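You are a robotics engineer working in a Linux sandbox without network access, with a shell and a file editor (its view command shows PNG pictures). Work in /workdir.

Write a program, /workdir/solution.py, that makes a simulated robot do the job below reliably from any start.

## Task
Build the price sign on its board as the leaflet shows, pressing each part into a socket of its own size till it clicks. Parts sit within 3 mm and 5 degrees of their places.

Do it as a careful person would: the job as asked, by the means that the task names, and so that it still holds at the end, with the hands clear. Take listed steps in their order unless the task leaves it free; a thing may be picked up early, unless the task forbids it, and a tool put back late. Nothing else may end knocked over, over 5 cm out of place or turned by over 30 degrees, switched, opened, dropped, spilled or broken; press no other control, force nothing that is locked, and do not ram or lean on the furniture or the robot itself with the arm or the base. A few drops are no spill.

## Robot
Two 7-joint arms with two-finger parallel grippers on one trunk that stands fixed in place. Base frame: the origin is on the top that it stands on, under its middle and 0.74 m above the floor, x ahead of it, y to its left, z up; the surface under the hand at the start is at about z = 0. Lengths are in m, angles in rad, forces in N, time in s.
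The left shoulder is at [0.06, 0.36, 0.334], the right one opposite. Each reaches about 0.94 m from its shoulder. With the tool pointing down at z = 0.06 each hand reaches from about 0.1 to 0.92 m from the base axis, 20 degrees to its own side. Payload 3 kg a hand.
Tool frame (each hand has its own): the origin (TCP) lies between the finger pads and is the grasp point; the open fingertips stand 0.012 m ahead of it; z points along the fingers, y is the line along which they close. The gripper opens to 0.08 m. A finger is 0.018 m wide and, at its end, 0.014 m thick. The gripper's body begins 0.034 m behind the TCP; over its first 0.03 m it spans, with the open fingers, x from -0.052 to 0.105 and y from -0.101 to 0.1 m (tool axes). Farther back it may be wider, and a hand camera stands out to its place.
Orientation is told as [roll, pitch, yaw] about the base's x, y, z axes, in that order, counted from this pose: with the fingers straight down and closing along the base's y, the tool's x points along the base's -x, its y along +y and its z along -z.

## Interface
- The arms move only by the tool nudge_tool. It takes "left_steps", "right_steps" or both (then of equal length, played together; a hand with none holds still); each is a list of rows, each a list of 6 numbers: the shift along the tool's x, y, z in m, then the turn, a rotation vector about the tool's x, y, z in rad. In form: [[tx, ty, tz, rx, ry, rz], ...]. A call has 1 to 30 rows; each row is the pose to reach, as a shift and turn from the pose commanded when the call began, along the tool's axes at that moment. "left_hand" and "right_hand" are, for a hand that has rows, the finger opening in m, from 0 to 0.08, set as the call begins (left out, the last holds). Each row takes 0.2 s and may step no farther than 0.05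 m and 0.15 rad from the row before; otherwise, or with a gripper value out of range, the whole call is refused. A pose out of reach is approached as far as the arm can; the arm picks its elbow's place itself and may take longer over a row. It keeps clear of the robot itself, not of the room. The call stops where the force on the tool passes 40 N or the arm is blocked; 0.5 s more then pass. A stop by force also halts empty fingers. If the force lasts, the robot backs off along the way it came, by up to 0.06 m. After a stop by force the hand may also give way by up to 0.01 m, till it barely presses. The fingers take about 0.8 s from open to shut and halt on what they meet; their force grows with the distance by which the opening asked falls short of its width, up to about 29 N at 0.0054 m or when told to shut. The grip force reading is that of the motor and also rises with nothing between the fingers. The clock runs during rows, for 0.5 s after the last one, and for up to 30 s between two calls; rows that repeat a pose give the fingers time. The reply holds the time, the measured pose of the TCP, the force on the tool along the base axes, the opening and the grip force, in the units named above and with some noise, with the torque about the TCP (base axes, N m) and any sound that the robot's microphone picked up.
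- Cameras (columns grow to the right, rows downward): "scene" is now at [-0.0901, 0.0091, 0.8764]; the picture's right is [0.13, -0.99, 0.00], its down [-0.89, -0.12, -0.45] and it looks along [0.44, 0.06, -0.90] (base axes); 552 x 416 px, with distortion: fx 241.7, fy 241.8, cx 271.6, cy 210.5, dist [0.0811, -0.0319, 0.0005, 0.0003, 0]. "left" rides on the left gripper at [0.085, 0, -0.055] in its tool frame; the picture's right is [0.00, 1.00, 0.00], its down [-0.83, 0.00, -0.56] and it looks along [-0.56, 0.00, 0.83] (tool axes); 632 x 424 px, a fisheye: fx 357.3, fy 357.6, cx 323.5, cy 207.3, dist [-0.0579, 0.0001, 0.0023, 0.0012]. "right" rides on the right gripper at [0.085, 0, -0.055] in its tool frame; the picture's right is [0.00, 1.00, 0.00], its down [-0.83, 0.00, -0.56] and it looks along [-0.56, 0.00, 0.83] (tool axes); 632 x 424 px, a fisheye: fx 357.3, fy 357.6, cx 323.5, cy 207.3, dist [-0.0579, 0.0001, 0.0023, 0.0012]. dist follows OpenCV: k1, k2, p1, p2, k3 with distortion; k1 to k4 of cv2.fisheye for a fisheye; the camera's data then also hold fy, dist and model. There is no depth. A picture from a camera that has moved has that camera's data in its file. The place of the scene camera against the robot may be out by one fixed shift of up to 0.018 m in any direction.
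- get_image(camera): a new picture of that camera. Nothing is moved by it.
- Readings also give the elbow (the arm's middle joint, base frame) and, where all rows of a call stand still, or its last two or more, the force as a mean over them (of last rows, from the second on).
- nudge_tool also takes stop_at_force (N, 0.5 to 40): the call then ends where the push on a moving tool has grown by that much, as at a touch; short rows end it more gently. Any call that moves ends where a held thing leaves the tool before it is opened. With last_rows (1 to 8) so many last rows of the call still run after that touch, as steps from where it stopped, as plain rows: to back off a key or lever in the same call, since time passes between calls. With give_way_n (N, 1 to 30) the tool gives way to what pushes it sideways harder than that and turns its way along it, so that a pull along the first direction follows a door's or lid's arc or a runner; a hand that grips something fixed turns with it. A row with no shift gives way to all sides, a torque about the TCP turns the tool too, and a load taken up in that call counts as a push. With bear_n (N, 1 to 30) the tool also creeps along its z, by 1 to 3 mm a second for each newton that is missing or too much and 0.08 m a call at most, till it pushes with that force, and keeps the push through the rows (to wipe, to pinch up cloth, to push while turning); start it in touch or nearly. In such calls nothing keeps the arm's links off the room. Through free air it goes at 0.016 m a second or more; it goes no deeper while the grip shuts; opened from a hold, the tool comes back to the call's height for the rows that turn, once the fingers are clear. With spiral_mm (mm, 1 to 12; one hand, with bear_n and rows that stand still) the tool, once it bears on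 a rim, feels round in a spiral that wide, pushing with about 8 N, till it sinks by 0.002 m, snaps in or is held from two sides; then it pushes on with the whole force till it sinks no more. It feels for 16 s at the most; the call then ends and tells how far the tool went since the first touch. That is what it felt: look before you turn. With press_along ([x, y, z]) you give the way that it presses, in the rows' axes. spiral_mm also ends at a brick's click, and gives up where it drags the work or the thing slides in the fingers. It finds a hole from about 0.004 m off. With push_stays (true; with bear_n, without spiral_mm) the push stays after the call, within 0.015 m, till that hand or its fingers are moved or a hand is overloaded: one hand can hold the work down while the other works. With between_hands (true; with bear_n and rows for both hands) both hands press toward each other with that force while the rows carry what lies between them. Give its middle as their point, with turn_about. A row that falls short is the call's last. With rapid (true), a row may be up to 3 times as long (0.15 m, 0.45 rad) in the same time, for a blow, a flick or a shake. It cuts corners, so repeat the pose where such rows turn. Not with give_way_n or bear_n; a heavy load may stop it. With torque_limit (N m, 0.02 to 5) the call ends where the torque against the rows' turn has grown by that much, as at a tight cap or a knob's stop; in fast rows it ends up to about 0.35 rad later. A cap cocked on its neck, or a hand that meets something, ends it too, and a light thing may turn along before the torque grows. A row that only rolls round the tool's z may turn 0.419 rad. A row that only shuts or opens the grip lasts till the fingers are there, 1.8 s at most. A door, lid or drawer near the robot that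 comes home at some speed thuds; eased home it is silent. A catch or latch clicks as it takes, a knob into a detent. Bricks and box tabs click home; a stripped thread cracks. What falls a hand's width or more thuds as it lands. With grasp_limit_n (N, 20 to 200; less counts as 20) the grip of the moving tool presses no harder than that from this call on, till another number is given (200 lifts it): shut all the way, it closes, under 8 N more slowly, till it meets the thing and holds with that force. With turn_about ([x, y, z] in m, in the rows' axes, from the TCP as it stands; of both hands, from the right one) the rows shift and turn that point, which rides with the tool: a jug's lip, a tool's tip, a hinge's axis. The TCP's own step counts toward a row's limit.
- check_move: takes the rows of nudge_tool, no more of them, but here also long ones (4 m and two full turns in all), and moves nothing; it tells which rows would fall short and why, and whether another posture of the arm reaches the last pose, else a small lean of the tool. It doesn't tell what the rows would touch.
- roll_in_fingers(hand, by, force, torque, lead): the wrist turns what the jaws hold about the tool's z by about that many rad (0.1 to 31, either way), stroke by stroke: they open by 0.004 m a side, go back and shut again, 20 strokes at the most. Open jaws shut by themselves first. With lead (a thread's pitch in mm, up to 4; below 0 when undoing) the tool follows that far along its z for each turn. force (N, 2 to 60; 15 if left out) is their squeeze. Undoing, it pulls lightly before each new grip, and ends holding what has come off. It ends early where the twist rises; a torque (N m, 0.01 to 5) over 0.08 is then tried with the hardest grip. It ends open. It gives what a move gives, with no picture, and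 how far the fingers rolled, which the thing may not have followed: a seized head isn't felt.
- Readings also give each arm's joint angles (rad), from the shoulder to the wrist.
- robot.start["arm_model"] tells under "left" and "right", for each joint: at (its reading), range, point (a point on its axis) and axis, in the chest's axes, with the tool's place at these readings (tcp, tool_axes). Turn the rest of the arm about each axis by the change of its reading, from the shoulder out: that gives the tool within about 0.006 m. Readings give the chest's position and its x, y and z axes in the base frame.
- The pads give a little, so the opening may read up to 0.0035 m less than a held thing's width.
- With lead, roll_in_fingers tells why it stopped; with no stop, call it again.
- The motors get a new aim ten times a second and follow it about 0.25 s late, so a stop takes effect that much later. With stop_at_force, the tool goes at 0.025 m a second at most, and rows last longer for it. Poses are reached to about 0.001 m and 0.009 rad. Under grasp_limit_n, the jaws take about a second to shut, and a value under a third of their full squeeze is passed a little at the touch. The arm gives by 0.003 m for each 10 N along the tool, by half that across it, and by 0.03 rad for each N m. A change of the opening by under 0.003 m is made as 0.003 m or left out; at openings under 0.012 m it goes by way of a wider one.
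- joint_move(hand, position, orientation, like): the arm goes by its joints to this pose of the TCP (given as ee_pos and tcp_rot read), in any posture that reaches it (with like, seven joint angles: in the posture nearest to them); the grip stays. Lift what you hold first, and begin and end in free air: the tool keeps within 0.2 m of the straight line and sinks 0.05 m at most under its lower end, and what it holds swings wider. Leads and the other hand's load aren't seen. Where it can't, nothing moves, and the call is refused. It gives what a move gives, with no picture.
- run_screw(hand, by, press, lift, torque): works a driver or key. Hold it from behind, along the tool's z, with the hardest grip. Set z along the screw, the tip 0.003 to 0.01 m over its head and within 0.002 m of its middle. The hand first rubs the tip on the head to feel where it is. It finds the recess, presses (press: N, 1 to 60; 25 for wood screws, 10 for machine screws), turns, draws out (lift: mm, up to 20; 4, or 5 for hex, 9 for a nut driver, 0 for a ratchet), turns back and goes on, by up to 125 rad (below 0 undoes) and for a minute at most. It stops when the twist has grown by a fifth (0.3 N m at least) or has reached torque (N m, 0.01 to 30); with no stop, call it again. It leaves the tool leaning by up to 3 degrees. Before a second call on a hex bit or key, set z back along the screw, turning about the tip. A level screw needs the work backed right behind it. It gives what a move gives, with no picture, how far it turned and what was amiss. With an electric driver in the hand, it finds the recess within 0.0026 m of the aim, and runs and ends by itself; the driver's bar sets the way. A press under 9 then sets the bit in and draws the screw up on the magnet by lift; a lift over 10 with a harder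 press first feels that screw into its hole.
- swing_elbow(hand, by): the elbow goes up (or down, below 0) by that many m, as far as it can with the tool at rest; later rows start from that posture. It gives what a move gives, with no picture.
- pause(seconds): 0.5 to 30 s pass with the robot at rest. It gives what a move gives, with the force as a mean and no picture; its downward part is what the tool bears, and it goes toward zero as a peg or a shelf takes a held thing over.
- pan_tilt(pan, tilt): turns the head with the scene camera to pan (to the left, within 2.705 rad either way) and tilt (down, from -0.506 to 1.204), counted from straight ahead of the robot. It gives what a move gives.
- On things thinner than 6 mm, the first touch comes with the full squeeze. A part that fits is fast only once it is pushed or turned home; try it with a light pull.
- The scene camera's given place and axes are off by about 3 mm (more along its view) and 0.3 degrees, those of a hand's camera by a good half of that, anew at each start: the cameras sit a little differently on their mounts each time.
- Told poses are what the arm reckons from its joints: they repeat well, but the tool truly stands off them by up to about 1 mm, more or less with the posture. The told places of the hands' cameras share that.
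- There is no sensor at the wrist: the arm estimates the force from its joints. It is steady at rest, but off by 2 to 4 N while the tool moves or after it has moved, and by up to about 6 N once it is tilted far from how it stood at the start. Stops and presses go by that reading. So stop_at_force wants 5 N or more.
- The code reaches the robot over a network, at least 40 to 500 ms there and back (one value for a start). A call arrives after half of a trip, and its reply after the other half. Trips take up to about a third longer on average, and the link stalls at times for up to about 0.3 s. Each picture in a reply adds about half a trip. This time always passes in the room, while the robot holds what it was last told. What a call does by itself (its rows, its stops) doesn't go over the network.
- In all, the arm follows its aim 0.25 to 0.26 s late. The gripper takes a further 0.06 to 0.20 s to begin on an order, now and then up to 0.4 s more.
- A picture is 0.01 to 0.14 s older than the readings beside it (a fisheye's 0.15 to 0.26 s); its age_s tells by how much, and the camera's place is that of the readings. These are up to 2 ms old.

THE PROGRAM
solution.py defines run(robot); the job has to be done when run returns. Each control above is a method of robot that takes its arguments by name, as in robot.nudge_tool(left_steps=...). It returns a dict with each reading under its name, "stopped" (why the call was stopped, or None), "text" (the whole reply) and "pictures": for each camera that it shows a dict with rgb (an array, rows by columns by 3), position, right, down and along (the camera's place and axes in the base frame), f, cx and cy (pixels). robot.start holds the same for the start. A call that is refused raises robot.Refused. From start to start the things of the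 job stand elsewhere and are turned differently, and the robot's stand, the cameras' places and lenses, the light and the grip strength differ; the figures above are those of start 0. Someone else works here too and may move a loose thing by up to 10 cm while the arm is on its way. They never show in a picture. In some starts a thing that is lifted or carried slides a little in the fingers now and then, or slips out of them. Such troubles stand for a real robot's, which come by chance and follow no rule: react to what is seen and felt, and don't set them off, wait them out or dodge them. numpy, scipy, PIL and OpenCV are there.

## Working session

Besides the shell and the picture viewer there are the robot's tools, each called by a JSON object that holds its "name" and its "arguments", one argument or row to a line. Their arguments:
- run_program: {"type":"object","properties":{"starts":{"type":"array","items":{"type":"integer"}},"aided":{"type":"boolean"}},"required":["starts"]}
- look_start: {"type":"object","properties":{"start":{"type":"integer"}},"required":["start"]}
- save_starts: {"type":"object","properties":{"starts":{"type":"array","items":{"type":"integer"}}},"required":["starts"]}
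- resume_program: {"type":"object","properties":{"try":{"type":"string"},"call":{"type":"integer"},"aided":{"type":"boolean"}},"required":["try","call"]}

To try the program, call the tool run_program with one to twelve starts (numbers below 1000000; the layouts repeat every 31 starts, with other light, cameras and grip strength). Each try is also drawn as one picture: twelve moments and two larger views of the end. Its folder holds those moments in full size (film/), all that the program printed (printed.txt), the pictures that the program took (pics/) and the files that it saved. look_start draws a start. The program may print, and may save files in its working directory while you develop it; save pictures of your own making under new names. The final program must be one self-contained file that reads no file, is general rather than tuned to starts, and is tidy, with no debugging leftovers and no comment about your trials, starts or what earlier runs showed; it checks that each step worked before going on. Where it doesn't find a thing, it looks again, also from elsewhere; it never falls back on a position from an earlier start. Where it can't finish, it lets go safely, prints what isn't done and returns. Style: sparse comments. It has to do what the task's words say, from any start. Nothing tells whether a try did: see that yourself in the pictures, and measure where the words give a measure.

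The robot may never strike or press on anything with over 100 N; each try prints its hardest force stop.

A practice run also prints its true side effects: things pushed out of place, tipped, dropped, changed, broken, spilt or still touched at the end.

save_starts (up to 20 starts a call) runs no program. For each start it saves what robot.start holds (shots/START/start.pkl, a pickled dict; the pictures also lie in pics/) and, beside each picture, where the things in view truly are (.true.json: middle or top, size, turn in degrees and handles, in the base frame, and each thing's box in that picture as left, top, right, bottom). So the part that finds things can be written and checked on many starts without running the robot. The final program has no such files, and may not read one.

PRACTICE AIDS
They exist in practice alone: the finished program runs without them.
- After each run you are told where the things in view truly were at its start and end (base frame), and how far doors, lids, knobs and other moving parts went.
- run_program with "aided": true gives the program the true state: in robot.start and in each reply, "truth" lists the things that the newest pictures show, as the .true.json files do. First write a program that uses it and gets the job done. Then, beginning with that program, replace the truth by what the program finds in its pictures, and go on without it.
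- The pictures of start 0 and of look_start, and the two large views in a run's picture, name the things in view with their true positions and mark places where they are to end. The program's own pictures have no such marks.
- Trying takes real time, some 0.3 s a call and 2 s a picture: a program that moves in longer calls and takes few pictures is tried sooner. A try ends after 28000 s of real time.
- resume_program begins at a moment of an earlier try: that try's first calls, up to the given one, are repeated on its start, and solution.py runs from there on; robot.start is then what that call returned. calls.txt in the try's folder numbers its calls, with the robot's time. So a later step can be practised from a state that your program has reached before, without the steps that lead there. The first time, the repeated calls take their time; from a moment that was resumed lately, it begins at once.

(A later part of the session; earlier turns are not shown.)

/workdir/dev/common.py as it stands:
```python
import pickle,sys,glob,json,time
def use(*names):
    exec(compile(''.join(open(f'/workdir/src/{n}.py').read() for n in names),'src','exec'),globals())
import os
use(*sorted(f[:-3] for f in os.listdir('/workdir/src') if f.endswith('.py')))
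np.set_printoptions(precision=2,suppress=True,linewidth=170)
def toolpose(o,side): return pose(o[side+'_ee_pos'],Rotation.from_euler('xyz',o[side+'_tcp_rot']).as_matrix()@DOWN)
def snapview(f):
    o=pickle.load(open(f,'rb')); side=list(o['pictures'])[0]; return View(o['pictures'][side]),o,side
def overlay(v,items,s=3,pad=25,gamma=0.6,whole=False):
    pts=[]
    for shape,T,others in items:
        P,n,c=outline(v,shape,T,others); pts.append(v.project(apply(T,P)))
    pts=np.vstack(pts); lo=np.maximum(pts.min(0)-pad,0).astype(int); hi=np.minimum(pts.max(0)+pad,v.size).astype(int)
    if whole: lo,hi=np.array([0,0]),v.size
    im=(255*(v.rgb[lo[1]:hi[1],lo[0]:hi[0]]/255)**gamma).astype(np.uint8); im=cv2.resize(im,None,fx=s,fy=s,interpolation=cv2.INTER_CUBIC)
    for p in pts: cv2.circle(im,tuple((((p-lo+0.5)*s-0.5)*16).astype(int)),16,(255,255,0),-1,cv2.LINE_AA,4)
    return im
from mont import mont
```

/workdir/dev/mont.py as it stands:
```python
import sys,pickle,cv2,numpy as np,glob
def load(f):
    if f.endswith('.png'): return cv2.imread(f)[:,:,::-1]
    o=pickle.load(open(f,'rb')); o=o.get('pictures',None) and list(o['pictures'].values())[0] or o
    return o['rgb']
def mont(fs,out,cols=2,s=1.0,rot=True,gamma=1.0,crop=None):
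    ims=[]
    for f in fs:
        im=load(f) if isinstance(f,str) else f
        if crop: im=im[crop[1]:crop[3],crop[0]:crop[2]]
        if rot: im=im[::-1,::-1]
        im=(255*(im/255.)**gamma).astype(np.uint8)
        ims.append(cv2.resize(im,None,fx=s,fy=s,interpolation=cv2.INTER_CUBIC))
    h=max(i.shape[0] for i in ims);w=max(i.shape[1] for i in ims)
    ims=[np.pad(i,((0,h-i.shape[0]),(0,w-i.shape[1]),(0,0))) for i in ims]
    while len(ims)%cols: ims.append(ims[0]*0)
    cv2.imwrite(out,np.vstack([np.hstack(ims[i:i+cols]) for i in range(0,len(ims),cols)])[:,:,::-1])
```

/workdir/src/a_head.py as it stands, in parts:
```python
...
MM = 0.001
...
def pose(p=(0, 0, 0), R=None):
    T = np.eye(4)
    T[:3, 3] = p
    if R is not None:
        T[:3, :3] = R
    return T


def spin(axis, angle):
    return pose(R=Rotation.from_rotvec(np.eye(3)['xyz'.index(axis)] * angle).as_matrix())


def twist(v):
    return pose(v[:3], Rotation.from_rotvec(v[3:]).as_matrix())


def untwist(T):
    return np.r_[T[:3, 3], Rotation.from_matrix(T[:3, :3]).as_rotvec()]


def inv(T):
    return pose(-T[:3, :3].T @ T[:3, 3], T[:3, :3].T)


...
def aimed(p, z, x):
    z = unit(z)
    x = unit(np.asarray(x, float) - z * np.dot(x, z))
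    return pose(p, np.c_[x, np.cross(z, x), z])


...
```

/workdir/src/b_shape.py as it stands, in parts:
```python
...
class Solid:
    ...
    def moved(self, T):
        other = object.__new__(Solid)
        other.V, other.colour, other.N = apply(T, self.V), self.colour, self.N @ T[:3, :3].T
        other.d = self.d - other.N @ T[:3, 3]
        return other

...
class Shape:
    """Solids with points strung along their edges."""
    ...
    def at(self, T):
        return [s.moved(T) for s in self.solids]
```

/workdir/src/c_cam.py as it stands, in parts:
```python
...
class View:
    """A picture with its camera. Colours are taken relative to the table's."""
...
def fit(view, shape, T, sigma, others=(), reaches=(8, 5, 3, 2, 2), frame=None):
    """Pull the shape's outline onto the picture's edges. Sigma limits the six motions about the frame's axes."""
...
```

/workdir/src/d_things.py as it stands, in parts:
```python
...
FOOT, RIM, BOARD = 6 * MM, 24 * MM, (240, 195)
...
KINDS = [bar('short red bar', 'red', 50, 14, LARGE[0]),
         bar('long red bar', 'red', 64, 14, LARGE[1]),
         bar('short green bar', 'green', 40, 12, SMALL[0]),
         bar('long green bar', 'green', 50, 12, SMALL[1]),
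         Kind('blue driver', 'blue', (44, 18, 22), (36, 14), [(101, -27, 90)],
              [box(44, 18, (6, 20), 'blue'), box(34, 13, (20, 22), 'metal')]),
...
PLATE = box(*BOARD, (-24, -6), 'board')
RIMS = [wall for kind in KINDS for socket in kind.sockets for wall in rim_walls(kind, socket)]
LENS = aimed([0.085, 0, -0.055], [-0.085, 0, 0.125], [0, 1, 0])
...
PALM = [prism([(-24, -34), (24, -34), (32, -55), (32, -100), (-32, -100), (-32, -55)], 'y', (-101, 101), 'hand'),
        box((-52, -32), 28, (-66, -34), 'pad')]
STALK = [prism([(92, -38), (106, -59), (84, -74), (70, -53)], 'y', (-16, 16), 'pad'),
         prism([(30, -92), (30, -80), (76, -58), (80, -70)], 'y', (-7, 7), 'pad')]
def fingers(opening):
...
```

```bash
cd /workdir && sed -e "s/'stops so far[^']*'//" runs/012_start3/printed.txt | cut -c1-250
```

```text
goto right True [-0.1  -0.82 -0.04 -2.87 -0.03  2.05 -0.11] 0.9
goto left True [-0.07 -0.84  0.21 -2.87  0.18  2.04 -0.01] 1.9
True [ 0.86 -0.23  2.48 -0.01 -0.12 -0.35]
True [-2.27 -1.84  1.28  0.03  0.28  0.64]
goto right True [-0.39  0.53  1.22 -2.51 -0.91  2.49 -1.53] 2.8
board [-0.48 -1.27 -0.58 -5.79  1.97  5.82] 0.93 [324.2   0.5 109.7]
goto right True [ 0.41  0.17  0.49 -2.57 -0.2   2.72 -0.48] 2.0
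board [-0.62 -0.39 -0.39  1.03  3.4   6.87] 0.95 [324.7   0.1 110.4]
goto right True [-0.12 -0.76  0.37 -2.94  0.31  2.19 -0.04] 1.9
goto left True [ 0.34 -0.34 -1.23 -2.97 -0.87  2.71 -0.05] 3.2
look 0.8347261300967087 [302.91 182.37   7.  ]
goto left True [ 0.88 -0.4  -1.85 -2.92 -1.31  2.75  1.46] 2.4
hover 0.0 [302.91 182.37   7.  ]
22.5 down: p [297.5 193.9  14. ] off [-0.27 -0.49  0.    2.   -2.    0.41] F [-0.1  0.   1.8] w 58.1 0.1 None []
25.0 shut: p [297.5 193.9  13.8] off [-0.27 -0.49  0.2   4.   -2.    0.41] F [-0.3  0.   1.6] w 33.3 28.5 None []
26.3 lift: p [297.  194.1  64. ] off [ 0.11 -0.87  0.    4.    0.    0.41] F [ 0.6 -0.4  0.9] w 33.3 29.6 None []
held 0.0 0 [0. 0. 0. 0. 0. 0.]
goto left True [ 0.38  0.27 -0.67 -2.49 -0.97  2.01  2.62] 5.0
goto right True [-0.04  0.12  0.9  -2.54 -0.64  3.09 -1.09] 3.4
offer 0.0 0 [0. 0. 0. 0. 0. 0.] [ 2.  2.  2. 30. 30. 30.]
35.6 reach: p [375.5  92.  168.8] off [ 0.16 -0.2   0.12 -5.79 -1.29  0.81] F [1.6 0.6 0.7] w 24.1 0.0 None []
37.9 take: p [375.5  91.8 168.8] off [ 0.27 -0.06  0.04 -5.79 -1.29  0.81] F [ 1.3 -0.2  0.5] w 13.3 29.0 None []
37.9   giver: p [384.8 106.8 150.2] off [-0.29  0.12 -0.45 -2.24  3.4  -2.25] F [ 0.5 -1.1  2.9] w 33.3 29.1 None []
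39.5 let go: p [384.8 106.8 150.1] off [-0.21  0.12 -0.41 -2.24  3.4  -2.25] F [ 0.3 -1.5  2.9] w 46.2 0.0 None []
39.5   taker: p [375.5  91.9 168.8] off [ 0.21 -0.13  0.08 -5.79 -1.29  0.81] F [1.3 0.3 0.6] w 13.3 29.3 None []
40.7 away: p [364.5  76.2 204.5] off [-0.11 -0.05 -0.44 -3.79 -1.29  0.81] F [2.  1.8 0.9] w 13.3 28.8 None []
taken 0.0 0 [0. 0. 0. 0. 0. 0.] [ 2.   0.3  2.  10.  50.  10. ]
goto left True [ 0.68 -0.84 -0.89 -2.98 -0.79  2.19  0.52] 4.3
goto right True [ 0.5   0.36  0.59 -2.48 -0.51  2.74 -0.04] 3.0
board [0. 0. 0. 0. 0. 0.] 0.0
in hand 0.0 0 [0. 0. 0. 0. 0. 0.] [ 2.   0.3  2.  10.  50.  10. ]
48.9 near: p [242.8  65.7  47.4] off [ 0.03  0.25  0.56  3.79  3.3  -4.01] F [0.5 0.1 2.7] w 13.3 29.0 None []
board [0. 0. 0. 0. 0. 0.] 0.0
in hand 0.0 0 [0. 0. 0. 0. 0. 0.] [ 2.   0.3  2.  10.  50.  10. ]
miss [ 0.1  -0.18  8.44  3.8  -3.28  4.02]
50.6 press 0.007: p [243.2  65.4  45.8] off [ 0.33 -0.15  0.16  3.79  3.3  -4.01] F [0.2 0.  2.6] w 13.3 28.9 None []
    at [ 0.4   0.22  6.84  3.8  -3.28  4.02]
51.9 press 0.004: p [243.2  65.4  43.9] off [ 0.33 -0.14 -0.94  3.79  3.3  -3.01] F [ 0.3 -1.5  5. ] w 13.3 28.7 None []
    at [ 0.4   0.22  4.94  3.8  -3.28  3.02]
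53.2 press 0.002: p [243.3  65.4  43.9] off [ 0.33 -0.23 -2.94  3.8   5.3  -3.  ] F [-0.7 -5.9 12.3] w 13.3 29.3 None []
    at [ 0.44  0.32  4.94  3.8  -5.28  3.02]
54.5 press 0.0: p [243.2  65.4  43.9] off [0. 0. 0. 0. 0. 0.] F [-1.7 -7.9 18.1] w 13.3 29.2 None []
    at [ 0.4   0.22  4.94  3.8  -3.28  3.02]
55.8 press -0.001: p [243.3  65.7  42.5] off [0. 0. 0. 0. 0. 0.] F [ -3.8 -12.6  32.1] w 13.3 29.5 None []
    at [-0.07  0.26  3.54  0.81  4.71 -4.98]
56.9 ease: p [242.9  65.5  39.8] off [0. 0. 0. 0. 0. 0.] F [ -4.3 -11.4  22.8] w 13.3 29.2 stopped in row 3 (right hand): the force on the tool passed its limit at 40 N (the readings are from after the stop); the commanded pose is now the measured on
58.2 pull: p [242.8  65.4  40.6] off [ 0.33  0.26 -0.14  0.79  4.29 -1.  ] F [ 0.2 -0.1  0. ] w 13.3 29.5 None []
59.5 ease: p [242.7  65.5  40.5] off [ 0.23  0.36 -1.54  0.8   6.29 -0.98] F [-0.9 -1.2  5.8] w 13.3 28.6 None []
61.4 open: p [242.7  65.4  40.5] off [ 0.33  0.36 -1.54  0.79  4.29 -1.  ] F [ 0.1  0.4 -0.1] w 22.4 0.0 None []
62.7 up: p [242.6  65.4  88.7] off [ 0.33  0.45  0.26  0.79  3.29 -1.  ] F [ 1.8 -0.3 -0.6] w 22.4 0.0 None []
seat 0.0 [0. 0. 0. 0. 0. 0.]
goto right True [ 0.31 -0.46  0.23 -2.91  0.16  2.46  0.39] 1.8
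goto left True [ 0.93 -0.17 -1.54 -2.81 -0.46  2.76 -0.17] 1.6
look 0.9107828208948371 [382.96 186.4    6.55]
goto left True [ 0.15  0.16 -0.53 -2.83  0.44  2.96 -0.32] 2.1
hover 0.0 [382.96 186.4    6.55]
72.9 down: p [371.6 192.7  13.5] off [-0.01  0.16  0.05  3.   -2.   -3.58] F [-0.2  0.   1.3] w 72.1 0.0 None []
75.4 shut: p [371.6 192.6  13.3] off [-0.06  0.08  0.25 -3.    3.01 -3.58] F [ 0.  -0.1  0.8] w 47.3 28.8 None []
76.7 lift: p [371.4 192.5  63.3] off [ 0.07 -0.11  0.25 -1.99  3.01 -4.58] F [ 0.  -0.5 -0.7] w 47.3 28.9 None []
held 0.0 0 [0. 0. 0. 0. 0. 0.]
goto left True [ 1.24  1.34 -1.3  -2.55  0.44  2.33  1.59] 9.2
goto right True [-0.31  0.22  1.14 -2.5  -0.97  3.01 -0.84] 3.3
offer 0.0 0 [0. 0. 0. 0. 0. 0.] [ 2.  2.  2. 30. 30. 30.]
88.3 reach: p [374.7  92.1 168.5] off [ 0.38  0.26  0.19  1.22 -1.42  3.6 ] F [1.4 1.8 2.3] w 22.4 0.1 None []
90.2 take: p [374.7  92.1 168.7] off [ 0.38  0.17  0.01  2.22 -1.41  3.6 ] F [1.5 1.7 2.8] w 13.3 29.0 None []
90.2   giver: p [384.5 106.6 149.8] off [-0.1  -0.01  0.03  1.53 -1.6  -1.3 ] F [-0.7 -2.   0.8] w 47.3 28.8 None []
91.8 let go: p [384.5 106.7 149.7] off [ 0.03 -0.07  0.    1.53 -1.6  -1.3 ] F [-0.6 -1.8  1.2] w 60.2 0.0 None []
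91.8   taker: p [374.7  92.1 168.6] off [ 0.38  0.22  0.1   1.22 -1.42  3.6 ] F [1.2 1.6 2.4] w 13.3 28.9 None []
92.9 away: p [364.4  76.8 203.9] off [ 0.6   0.24  0.28  1.22 -1.42  3.6 ] F [0.3 1.9 1.1] w 13.3 29.0 None []
taken 0.0 0 [0. 0. 0. 0. 0. 0.] [ 2.   0.3  2.  10.  50.  10. ]
goto left True [-0.71 -0.81  0.84 -2.98  0.75  2.23 -0.56] 9.8
goto right True [ 1.05  0.36  0.07 -2.38 -0.07  2.73  1.18] 5.8
board [0. 0. 0. 0. 0. 0.] 0.0
in hand 0.0 0 [0. 0. 0. 0. 0. 0.] [ 2.   0.3  2.  10.  50.  10. ]
105.9 near: p [275.8  92.7  48.2] off [-0.17  0.53 -0.22 -2.22 -2.58 -0.59] F [ 1.3 -0.8  1.2] w 13.3 29.2 None []
board [0. 0. 0. 0. 0. 0.] 0.0
in hand 0.0 0 [0. 0. 0. 0. 0. 0.] [ 2.   0.3  2.  10.  50.  10. ]
miss [-0.23 -0.58  9.22 -2.21  2.59  0.6 ]
107.6 press 0.007: p [275.6  92.7  46.2] off [ 0.03  0.53 -0.22 -0.22 -0.58 -0.6 ] F [ 1.1 -1.   0.8] w 13.3 29.2 None []
    at [ 0.01 -0.53  7.22 -0.22  0.58  0.6 ]
108.8 press 0.004: p [275.9  92.8  43.5] off [-0.27  0.63 -0.52 -2.22 -0.58  1.4 ] F [2.1 1.4 2.3] w 13.3 29.1 None []
    at [-0.29 -0.67  4.51 -2.22  0.59 -1.4 ]
110.1 press 0.002: p [276.   92.8  43.5] off [-0.38  0.62 -2.52 -2.22 -0.58 -0.6 ] F [1.5 2.  6.4] w 13.3 29.9 None []
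    at [-0.39 -0.68  4.51 -2.22  0.59  0.6 ]
111.5 press 0.0: p [275.9  92.7  40.5] off [-0.28  0.53 -1.52 -2.22 -0.58 -1.6 ] F [-1.5  3.7  4.4] w 13.3 28.8 None []
    at [-0.29 -0.58  1.51 -2.22  0.59  1.6 ]
112.8 press -0.001: p [275.9  92.7  40.4] off [-0.28  0.52 -2.42 -4.22 -2.58 -1.6 ] F [-1.8  3.4  6.2] w 13.3 29.4 None []
    at [-0.33 -0.62  1.42 -4.21  2.59  1.61]
114.0 press -0.002: p [275.9  92.7  40.4] off [-0.28  0.52 -3.42 -4.22 -2.58 -1.6 ] F [-2.1  2.4  8.9] w 13.3 29.1 None []
    at [-0.33 -0.62  1.42 -4.21  2.59  1.61]
115.3 press -0.003: p [275.9  92.8  40.3] off [0. 0. 0. 0. 0. 0.] F [-2.6  1.6 11.3] w 13.3 29.3 None []
    at [-0.33 -0.72  1.32 -4.21  2.6   0.61]
116.6 press -0.004: p [275.4  93.   39.5] off [0. 0. 0. 0. 0. 0.] F [-4.5 -1.2 22.9] w 13.3 29.2 None ['heard: snap', ]
    at [ 0.21 -0.83  0.52 -0.22  0.58  0.6 ]
117.9 press -0.005: p [275.8  93.2  38.5] off [0. 0. 0. 0. 0. 0.] F [-6.  -5.6 34. ] w 13.3 28.9 None []
    at [-0.25 -1.03 -0.48 -0.21  3.58  0.6 ]
119.2 ease: p [275.8  93.1  38.4] off [-0.17  0.93  0.58 -7.22  0.42 -1.6 ] F [-3.6 -1.5 31.6] w 13.3 28.9 None []
120.5 pull: p [275.8  93.1  38.4] off [-0.17  0.93  2.08 -7.22  0.42 -1.6 ] F [-2.6  0.6 26.5] w 13.3 29.1 None []
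121.8 ease: p [275.8  93.1  38.4] off [-0.17  0.93  0.58 -7.22  0.42 -1.6 ] F [-3.6 -1.4 31.5] w 13.3 28.9 None []
123.8 open: p [275.6  92.8  38.3] off [ 0.03  0.63  0.68 -5.22  0.42 -1.6 ] F [0.6 0.6 1.3] w 22.1 0.0 None []
125.2 up: p [275.2  89.8  75.3] off [0. 0. 0. 0. 0. 0.] F [ 0.9 -0.2  0.3] w 22.1 0.1 None []
seat 0.0 [0. 0. 0. 0. 0. 0.]
goto right True [ 0.66 -0.45 -0.18 -2.91 -0.13  2.46  0.59] 1.8
goto left True [-1.69 -0.69  1.68 -2.71  1.18  2.39 -1.04] 2.6
look 0.6800642975232349 [424.52 275.54   6.97]
goto left True [-0.76  0.2   0.41 -2.76 -0.36  2.93 -1.81] 2.9
hover 0.0 [424.52 275.54   6.97]
136.4 down: p [427.6 262.9  13.4] off [ 0.01  0.07  0.57  2.   -2.    0.77] F [-0.2  1.2  1.9] w 22.1 0.1 None []
138.7 shut: p [427.5 262.9  13.5] off [-0.02  0.17  0.47  2.   -2.    0.77] F [0.  1.2 2. ] w 9.2 29.3 None []
140.0 lift: p [427.4 262.8  63.6] off [ 0.06  0.29  0.37  2.   -2.    0.77] F [-1.  -0.4  0.7] w 9.2 28.9 None []
held 0.0 0 [0. 0. 0. 0. 0. 0.]
goto left True [ 1.24  1.34 -1.3  -2.55  0.45  2.34  1.59] 12.1
goto right True [-0.3   0.21  1.12 -2.5  -0.97  3.02 -0.82] 3.9
offer 0.0 0 [0. 0. 0. 0. 0. 0.] [ 2.  2.  2. 30. 30. 30.]
154.9 reach: p [374.6  93.  168.5] off [-0.24 -0.32  0.54  0.21  0.57 -2.07] F [0.8 1.8 0.9] w 25.2 0.0 None []
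156.9 take: p [374.5  92.7 168.5] off [-0.15 -0.05  0.4   0.21  1.04 -1.19] F [0.6 0.8 0.6] w 13.3 29.2 None []
156.9   giver: p [384.5 107.1 149.9] off [ 0.01 -0.29 -0.38  1.1  -0.62 -3.63] F [ 0.5 -1.3  1.5] w 9.2 29.2 None []
158.6 let go: p [384.7 106.6 149.9] off [-0.13  0.15 -0.12  1.1  -0.62 -3.63] F [ 0.1 -2.3  1.3] w 22.1 0.0 None []
158.6   taker: p [374.5  92.2 168.7] off [ 0.13  0.22  0.03  0.21  0.57 -2.07] F [1.4 1.9 1. ] w 13.3 29.2 None []
159.7 away: p [364.4  76.2 204.1] off [ 0.65  0.37 -0.11  0.21  2.81 -2.12] F [0.6 1.8 0. ] w 13.3 29.4 None []
taken 0.0 0 [0. 0. 0. 0. 0. 0.] [ 2.   0.3  2.  10.  50.  10. ]
goto left True [-0.72 -0.81  0.85 -2.98  0.75  2.22 -0.56] 9.8
goto right True [ 0.29  0.27  0.7  -2.65 -0.57  2.81 -0.05] 3.9
board [0. 0. 0. 0. 0. 0.] 0.0
in hand 0.0 0 [0. 0. 0. 0. 0. 0.] [ 2.   0.3  2.  10.  50.  10. ]
171.0 near: p [243.2   8.7  47.4] off [-0.55 -0.15  0.2   1.79  0.96 -1.02] F [ 0.2 -1.2  2.7] w 13.3 28.9 None []
board [0. 0. 0. 0. 0. 0.] 0.0
in hand 0.0 0 [0. 0. 0. 0. 0. 0.] [ 2.   0.3  2.  10.  50.  10. ]
miss [-0.53  0.18  8.8   1.79 -0.95  1.02]
172.6 press 0.007: p [242.9   8.2  45.4] off [-0.05  0.15  0.2   1.79  0.96 -1.02] F [-0.9  0.2  2. ] w 13.3 29.1 None []
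    at [-0.03 -0.12  6.8   1.79 -0.95  1.02]
173.9 press 0.004: p [243.1   7.9  44. ] off [ 0.25 -0.05 -1.4   1.79  0.96 -1.02] F [-0.7 -2.5  5.8] w 13.3 29.0 None []
    at [ 0.27  0.08  5.4   1.79 -0.95  1.02]
175.2 press 0.002: p [243.1   7.8  43.9] off [ 0.36 -0.05 -3.3   3.79  0.96 -1.02] F [-1.5 -3.3 11.8] w 13.3 28.9 None []
    at [ 0.37  0.12  5.3   3.79 -0.95  1.02]
176.5 press 0.0: p [243.    7.8  43.9] off [0. 0. 0. 0. 0. 0.] F [-2.3 -4.9 18.3] w 13.3 29.0 None []
    at [ 0.37  0.02  5.3   3.79 -0.95  1.02]
177.8 press -0.001: p [242.7   8.2  40.7] off [-0.05  0.35 -3.1  -2.2   0.96 -2.02] F [-3.2 -8.4 31.4] w 13.3 29.1 None []
    at [-0.03 -0.4   2.1  -2.21 -0.96  2.01]
179.1 ease: p [242.7   8.1  40.7] off [ 0.05  0.35 -2.1  -2.2   0.96 -2.02] F [-2.5 -7.4 28.1] w 13.3 29.4 None []
180.3 pull: p [242.7   8.1  40.7] off [ 0.05  0.35 -0.6  -2.2   0.96 -2.02] F [-2.  -6.  21.6] w 13.3 29.1 None []
181.7 ease: p [242.6   8.1  40.6] off [ 0.05  0.45 -2.   -2.2   0.96 -2.02] F [-2.1 -6.6 24.8] w 13.3 29.6 None []
183.7 open: p [242.5   8.   40.5] off [ 0.15  0.55 -1.9  -5.2   2.96 -2.01] F [-0.2 -0.7  1.7] w 22.1 0.1 None []
185.0 up: p [243.2   8.4  83.6] off [0. 0. 0. 0. 0. 0.] F [ 1.2  0.3 -0.2] w 22.1 0.1 None []
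seat 0.0 [0. 0. 0. 0. 0. 0.]
goto right True [ 0.33 -0.45  0.2  -2.91  0.14  2.46  0.41] 1.9
goto right True [ 1.33  0.15 -0.48 -2.96  0.94  3.05 -0.08] 2.2
192.5 touch: p [ 269.8 -199.8   16.2] off [ 0.2  0.2 -0.2  2.   2.   2. ] F [ 0.9 -0.4  1.3] w 0.0 21.4 None []
193.8 z 0.014: p [ 269.8 -199.7   14.5] off [ 0.2  0.3 -0.5  2.   2.   2. ] F [ 1.1 -0.3  2.4] w 0.0 21.3 None []
195.1 z 0.013: p [ 269.7 -199.8   13.1] off [ 0.3  0.2 -0.1  2.   2.   2. ] F [ 1.5 -0.1  2.3] w 0.0 21.6 None []
196.1 z 0.012: p [ 269.7 -199.6   12.5] off [0. 0. 0. 0. 0. 0.] F [0.1 2.4 1.3] w 1.7 0.0 stopped in row 2 (right hand): the force on the tool passed its limit at 40 N (the readings are from after the stop); the commanded pose is now the measured one
197.4 z 0.011: p [ 269.4 -199.8   12.3] off [ 0.6  0.2 -1.3  2.  -0.   0. ] F [-1.5  1.5  5.1] w 0.0 0.0 None []
198.7 z 0.01: p [ 269.4 -199.8   12.3] off [ 0.6  0.2 -2.3  2.  -0.   0. ] F [-4.5  1.9 10. ] w 0.0 0.1 None []
200.0 z 0.009: p [ 269.4 -199.8   12.3] off [ 0.6  0.2 -3.3  0.   0.   0. ] F [-4.4  2.2 14.1] w 0.0 0.2 None []
```

View /workdir/runs/012_start3/film.png

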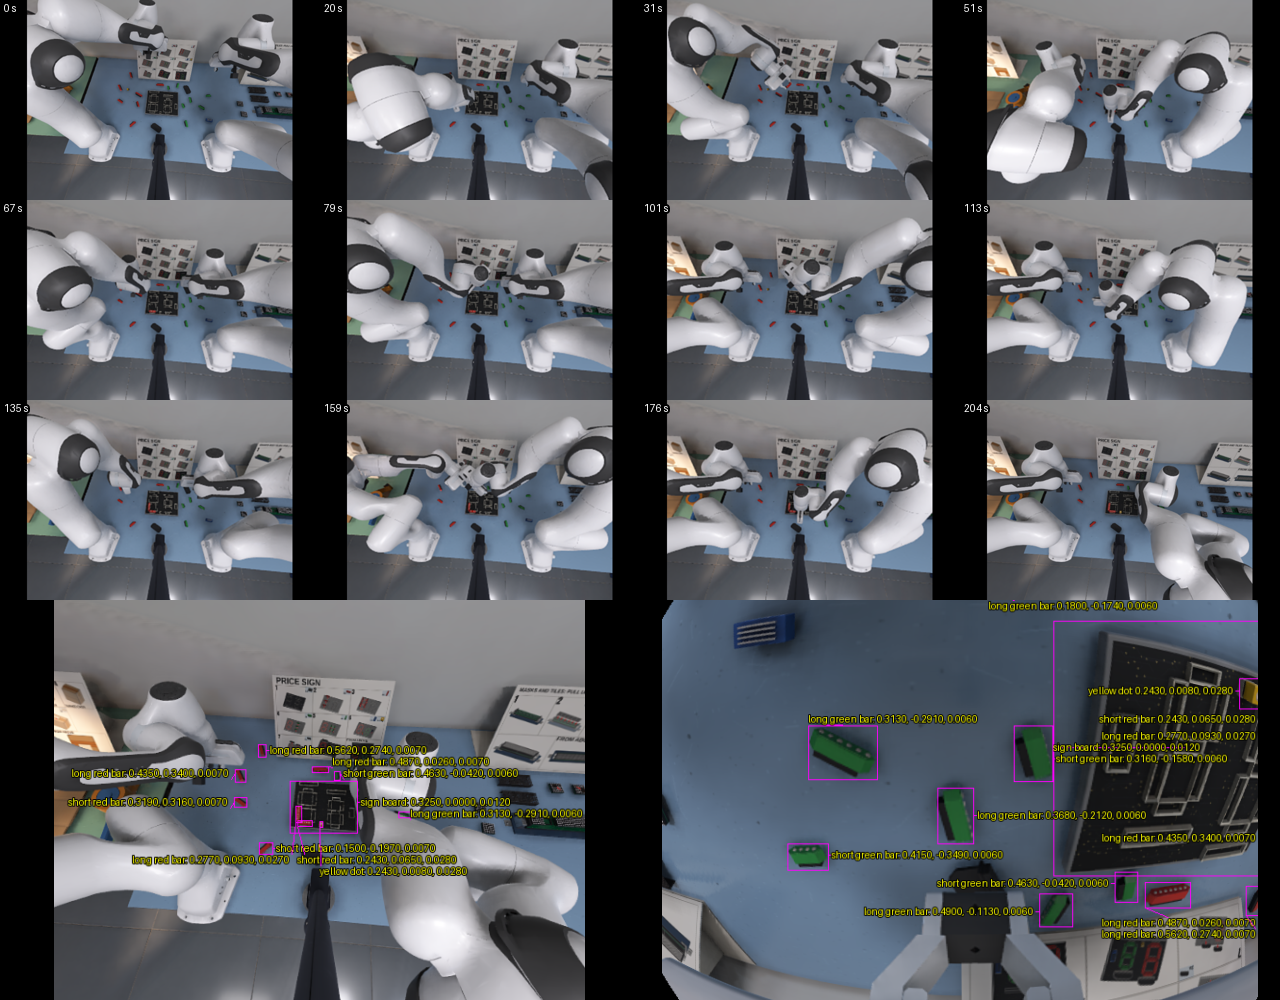

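```bash
cd /workdir && ls runs/012_start3/*.pkl | xargs -n1 basename | tr '\n' ' '; cat > dev/t.py <<'EOF'
from common import *
fs=sorted(glob.glob('runs/012_start3/v*.pkl'))
print(STALK[0].N@LENS[:3,3]+STALK[0].d)
mont([pickle.load(open(f,'rb'))['pic']['rgb'] for f in fs[2:11]],'dev/m0.png',3,1,gamma=0.7)
EOF
python3 dev/t.py
```

```text
v000_board.pkl v001_board.pkl v002_look.pkl v003_hover.pkl v004_held.pkl v005_offer.pkl v006_taken.pkl v007_over.pkl v008_over.pkl v009_done.pkl v010_look.pkl v011_hover.pkl v012_held.pkl v013_offer.pkl v014_taken.pkl v015_over.pkl v016_over.pkl v017_done.pkl v018_look.pkl v019_hover.pkl v020_held.pkl v021_offer.pkl v022_taken.pkl v023_over.pkl v024_over.pkl v025_done.pkl [-0.01 -0.01 -0.02 -0.02 -0.02 -0.02]
```

View /workdir/dev/m0.png

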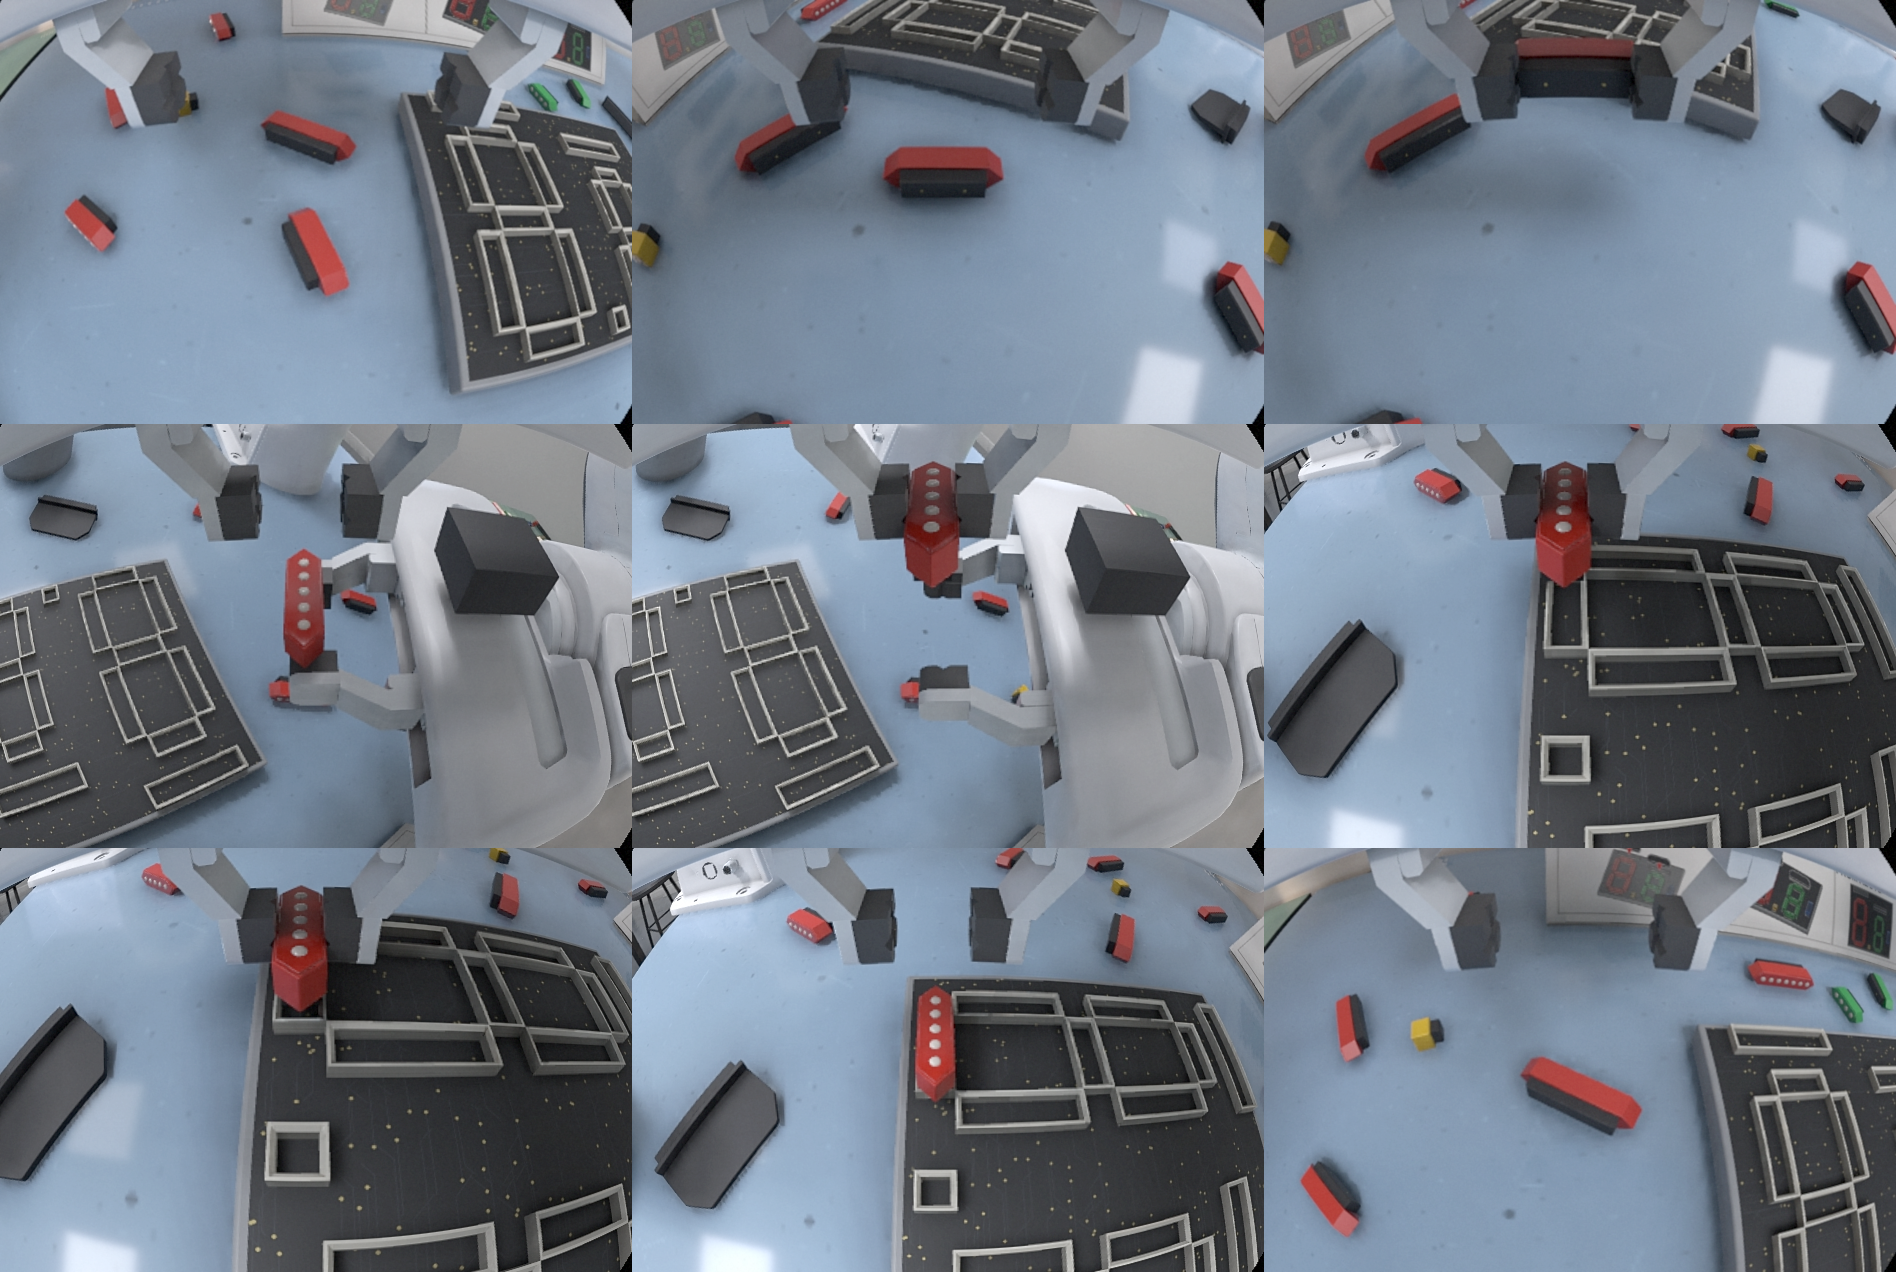

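```bash
cd /workdir && cat > dev/t.py <<'EOF'
from common import *
fs=sorted(glob.glob('runs/012_start3/v*.pkl'))
M={'L':LENS@twist(np.array([0.86,-0.23,2.48,-0.01,-0.12,-0.35])*MM),'R':LENS@twist(np.array([-2.27,-1.84,1.28,0.03,0.28,0.64])*MM)}
def get(i,s):
    d=pickle.load(open(fs[i],'rb')); v=View(d['pic'],d['T']); return v,v.T@inv(M[s])
def own(T,w): return [s.moved(T) for s in fingers(w)+PALM]
board = pose([0.325, 0, RIM]) @ spin('z', -np.pi / 2); rims = Shape(RIMS, 2 * MM, above=-3 * MM)
ims=[]
GB = aimed([0, 0, 0.021], [0, 0, -1], [1, 0, 0])
for base,kd in ((2,0),(10,1),(18,5)):
    kind=KINDS[kd]; print(kind.name)
    GA = aimed([0, 0.014 - kind.width / 2, -0.004], [0, -1, 0], [0, 0, -1])
    v,T=get(base+2,'L'); P=T@inv(GA); o=own(T,kind.foot[0]-0.0007)
    g=fit(v,kind.shape,P,[2e-3]*3+[0.05]*3,o); print(' held',round(g.score,2),g.count,untwist(inv(P)@g.T)*1e3,g.spread*1e3); ims.append(overlay(v,[(kind.shape,g.T,o)]))
    v,T=get(base+3,'R'); P=T@pose([0,0,0.04])@inv(GB); o=own(T,0.024)+own(P@GA,kind.foot[0])
    g=fit(v,kind.shape,P,[2e-3]*3+[0.03]*3,o); print(' offer',round(g.score,2),g.count,untwist(inv(P)@g.T)*1e3,g.spread*1e3); ims.append(overlay(v,[(kind.shape,g.T,o)]))
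    for k in (4,5,6):
        v,T=get(base+k,'R'); P=T@inv(GB); o=own(T,kind.width-0.0007)
        g=fit(v,kind.shape,P,[2e-3,3e-4,2e-3,0.01,0.05,0.01],o+([PLATE.moved(board)] if k>4 else [])); print(' in hand',round(g.score,2),g.count,untwist(inv(P)@g.T)*1e3,g.spread*1e3)
        if k>4:
            f=fit(v,rims,board,[3e-3]*3+[0.01]*3,o+kind.shape.at(g.T)); S=f.T@kind.sockets[0]; S=S if (inv(S)@g.T)[0,0]>0 else S@spin('z',np.pi)
            print('   board',round(f.score,2),f.count,untwist(inv(board)@f.T)*1e3,'miss',untwist(inv(S)@g.T)*1e3)
    ims.append(overlay(v,[(kind.shape,g.T,o)]))
    v,T=get(base+7,'R'); f=fit(v,rims,board,[3e-3]*3+[0.01]*3,own(T,0.022)+kind.shape.at(S)); S=f.T@kind.sockets[0]
    for sg in ([1e-3,1e-3,3e-3,0.05,0.05,0.02],[2e-4,2e-4,3e-3,0.01,0.01,0.005]):
        g=fit(v,kind.shape,S,sg,own(T,0.022)+[PLATE.moved(f.T)]); print(' seat',round(g.score,2),g.count,untwist(inv(S)@g.T)*1e3,g.spread*1e3)
    ims.append(overlay(v,[(kind.shape,g.T,own(T,0.022))]))
mont(ims,'dev/m0.png',4,0.85)
EOF
python3 dev/t.py
```

```text
short red bar
 held 0.94 108 [ -0.1    2.87  -3.17 115.21   3.27   4.8 ] [ 0.69  0.4   0.56 10.18 30.94 16.78]
 offer 0.97 115 [-2.3   0.66 -2.36 -7.92 -8.14  6.33] [ 0.53  0.23  0.51 13.51 19.81  3.82]
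 in hand 0.9 77 [-2.32  0.04 -0.96  0.27 -2.8   7.48] [0.56 0.12 0.39 6.87 9.39 5.65]
 in hand 0.92 68 [ -1.37   0.12  -0.41   0.71 -18.85   2.73] [0.58 0.14 0.41 7.86 9.59 6.1 ]
   board 0.96 547 [-1.03 -0.11 -0.88  2.58  4.67  5.11] miss [ -1.05   0.1   35.36  -3.91 -25.51   0.87]
 in hand 0.92 67 [ -1.14   0.07  -0.17  -0.39 -18.46   4.96] [0.6  0.14 0.42 7.99 9.55 5.78]
   board 0.93 401 [-0.92 -0.13 -0.91  1.6   5.06  4.85] miss [ -0.3    0.29   8.94  -4.03 -25.5    3.34]
 seat 0.93 132 [  0.16   0.11   1.12   0.31 -16.9   -0.89] [ 0.51  0.25  0.55 14.62 14.88  3.91]
 seat 0.93 132 [-0.03  0.06  0.94 -2.21 -6.   -0.52] [0.18 0.12 0.25 7.   7.16 3.08]
long red bar
 held 0.86 151 [ 0.23 -0.49  1.09 33.   -2.83 -1.35] [ 0.65  0.39  0.52 10.35 21.91 13.19]
 offer 0.98 144 [-1.71  0.52 -1.71 -4.1  -1.8  -1.9 ] [ 0.43  0.23  0.44 13.41 13.78  2.31]
 in hand 0.9 99 [-1.43  0.1  -1.03 -0.75 -1.52  7.5 ] [0.42 0.11 0.33 6.37 6.7  2.85]
 in hand 0.95 90 [-1.    0.05 -0.72 -0.62 -0.24  7.74] [0.41 0.12 0.31 6.86 6.34 2.86]
   board 0.87 614 [-0.18  0.18 -0.51  1.25 -0.27  3.33] miss [-1.11  0.03 34.67  6.12  0.48  4.4 ]
 in hand 0.91 89 [-0.83  0.04 -0.55 -1.74 -2.56  6.44] [0.41 0.12 0.31 7.04 6.55 2.87]
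   board 0.86 394 [-0.21  0.11 -0.39  4.17  0.58  7.07] miss [-0.28  0.22  9.19 -1.15 -2.72 -3.63]
 seat 0.88 160 [ 0.2   0.22 -0.32 12.66 11.13 -3.6 ] [ 0.42  0.28  0.43 16.08  9.99  2.48]
 seat 0.87 160 [ 0.06  0.   -0.24  0.46  7.36 -2.89] [0.18 0.12 0.23 7.16 6.21 2.23]
yellow dot
 held 0.73 41 [ 0.37 -0.74  2.1  58.88  6.17 -5.06] [ 0.63  0.93  1.2  24.2  42.56 29.44]
 offer 0.92 67 [-1.3  -0.26 -1.78  3.01 -3.97  7.27] [ 0.74  0.33  0.7  18.86 29.32 15.08]
 in hand 0.68 46 [-0.97 -0.    0.1   0.13 29.52  0.05] [ 1.14  0.12  1.06  9.49 23.14  9.54]
 in hand 0.61 28 [ -0.97  -0.    -0.52   0.04 -27.43   0.08] [ 1.34  0.3   0.86  9.55 39.07  9.72]
   board 0.91 691 [-0.27 -0.65 -0.74  2.47  3.93  5.61] miss [ -1.43   0.07  34.48  -2.49 -33.35  -3.29]
 in hand 0.86 28 [ -1.71  -0.    -1.49   0.02 -59.99   0.2 ] [ 1.33  0.3   0.76  9.35 35.45  9.64]
   board 0.85 578 [-0.78 -0.4  -0.38  1.82  3.5   7.6 ] miss [ -2.21   0.72   7.4    0.03 -65.49  -5.19]
 seat 0.82 80 [-0.13 -0.13  0.76 13.14 -4.39  0.51] [ 0.68  0.29  0.67 17.19 43.58 12.77]
 seat 0.82 80 [-0.   -0.16  0.95  8.35 -0.13  0.06] [0.19 0.12 0.28 7.28 9.86 4.68]
```

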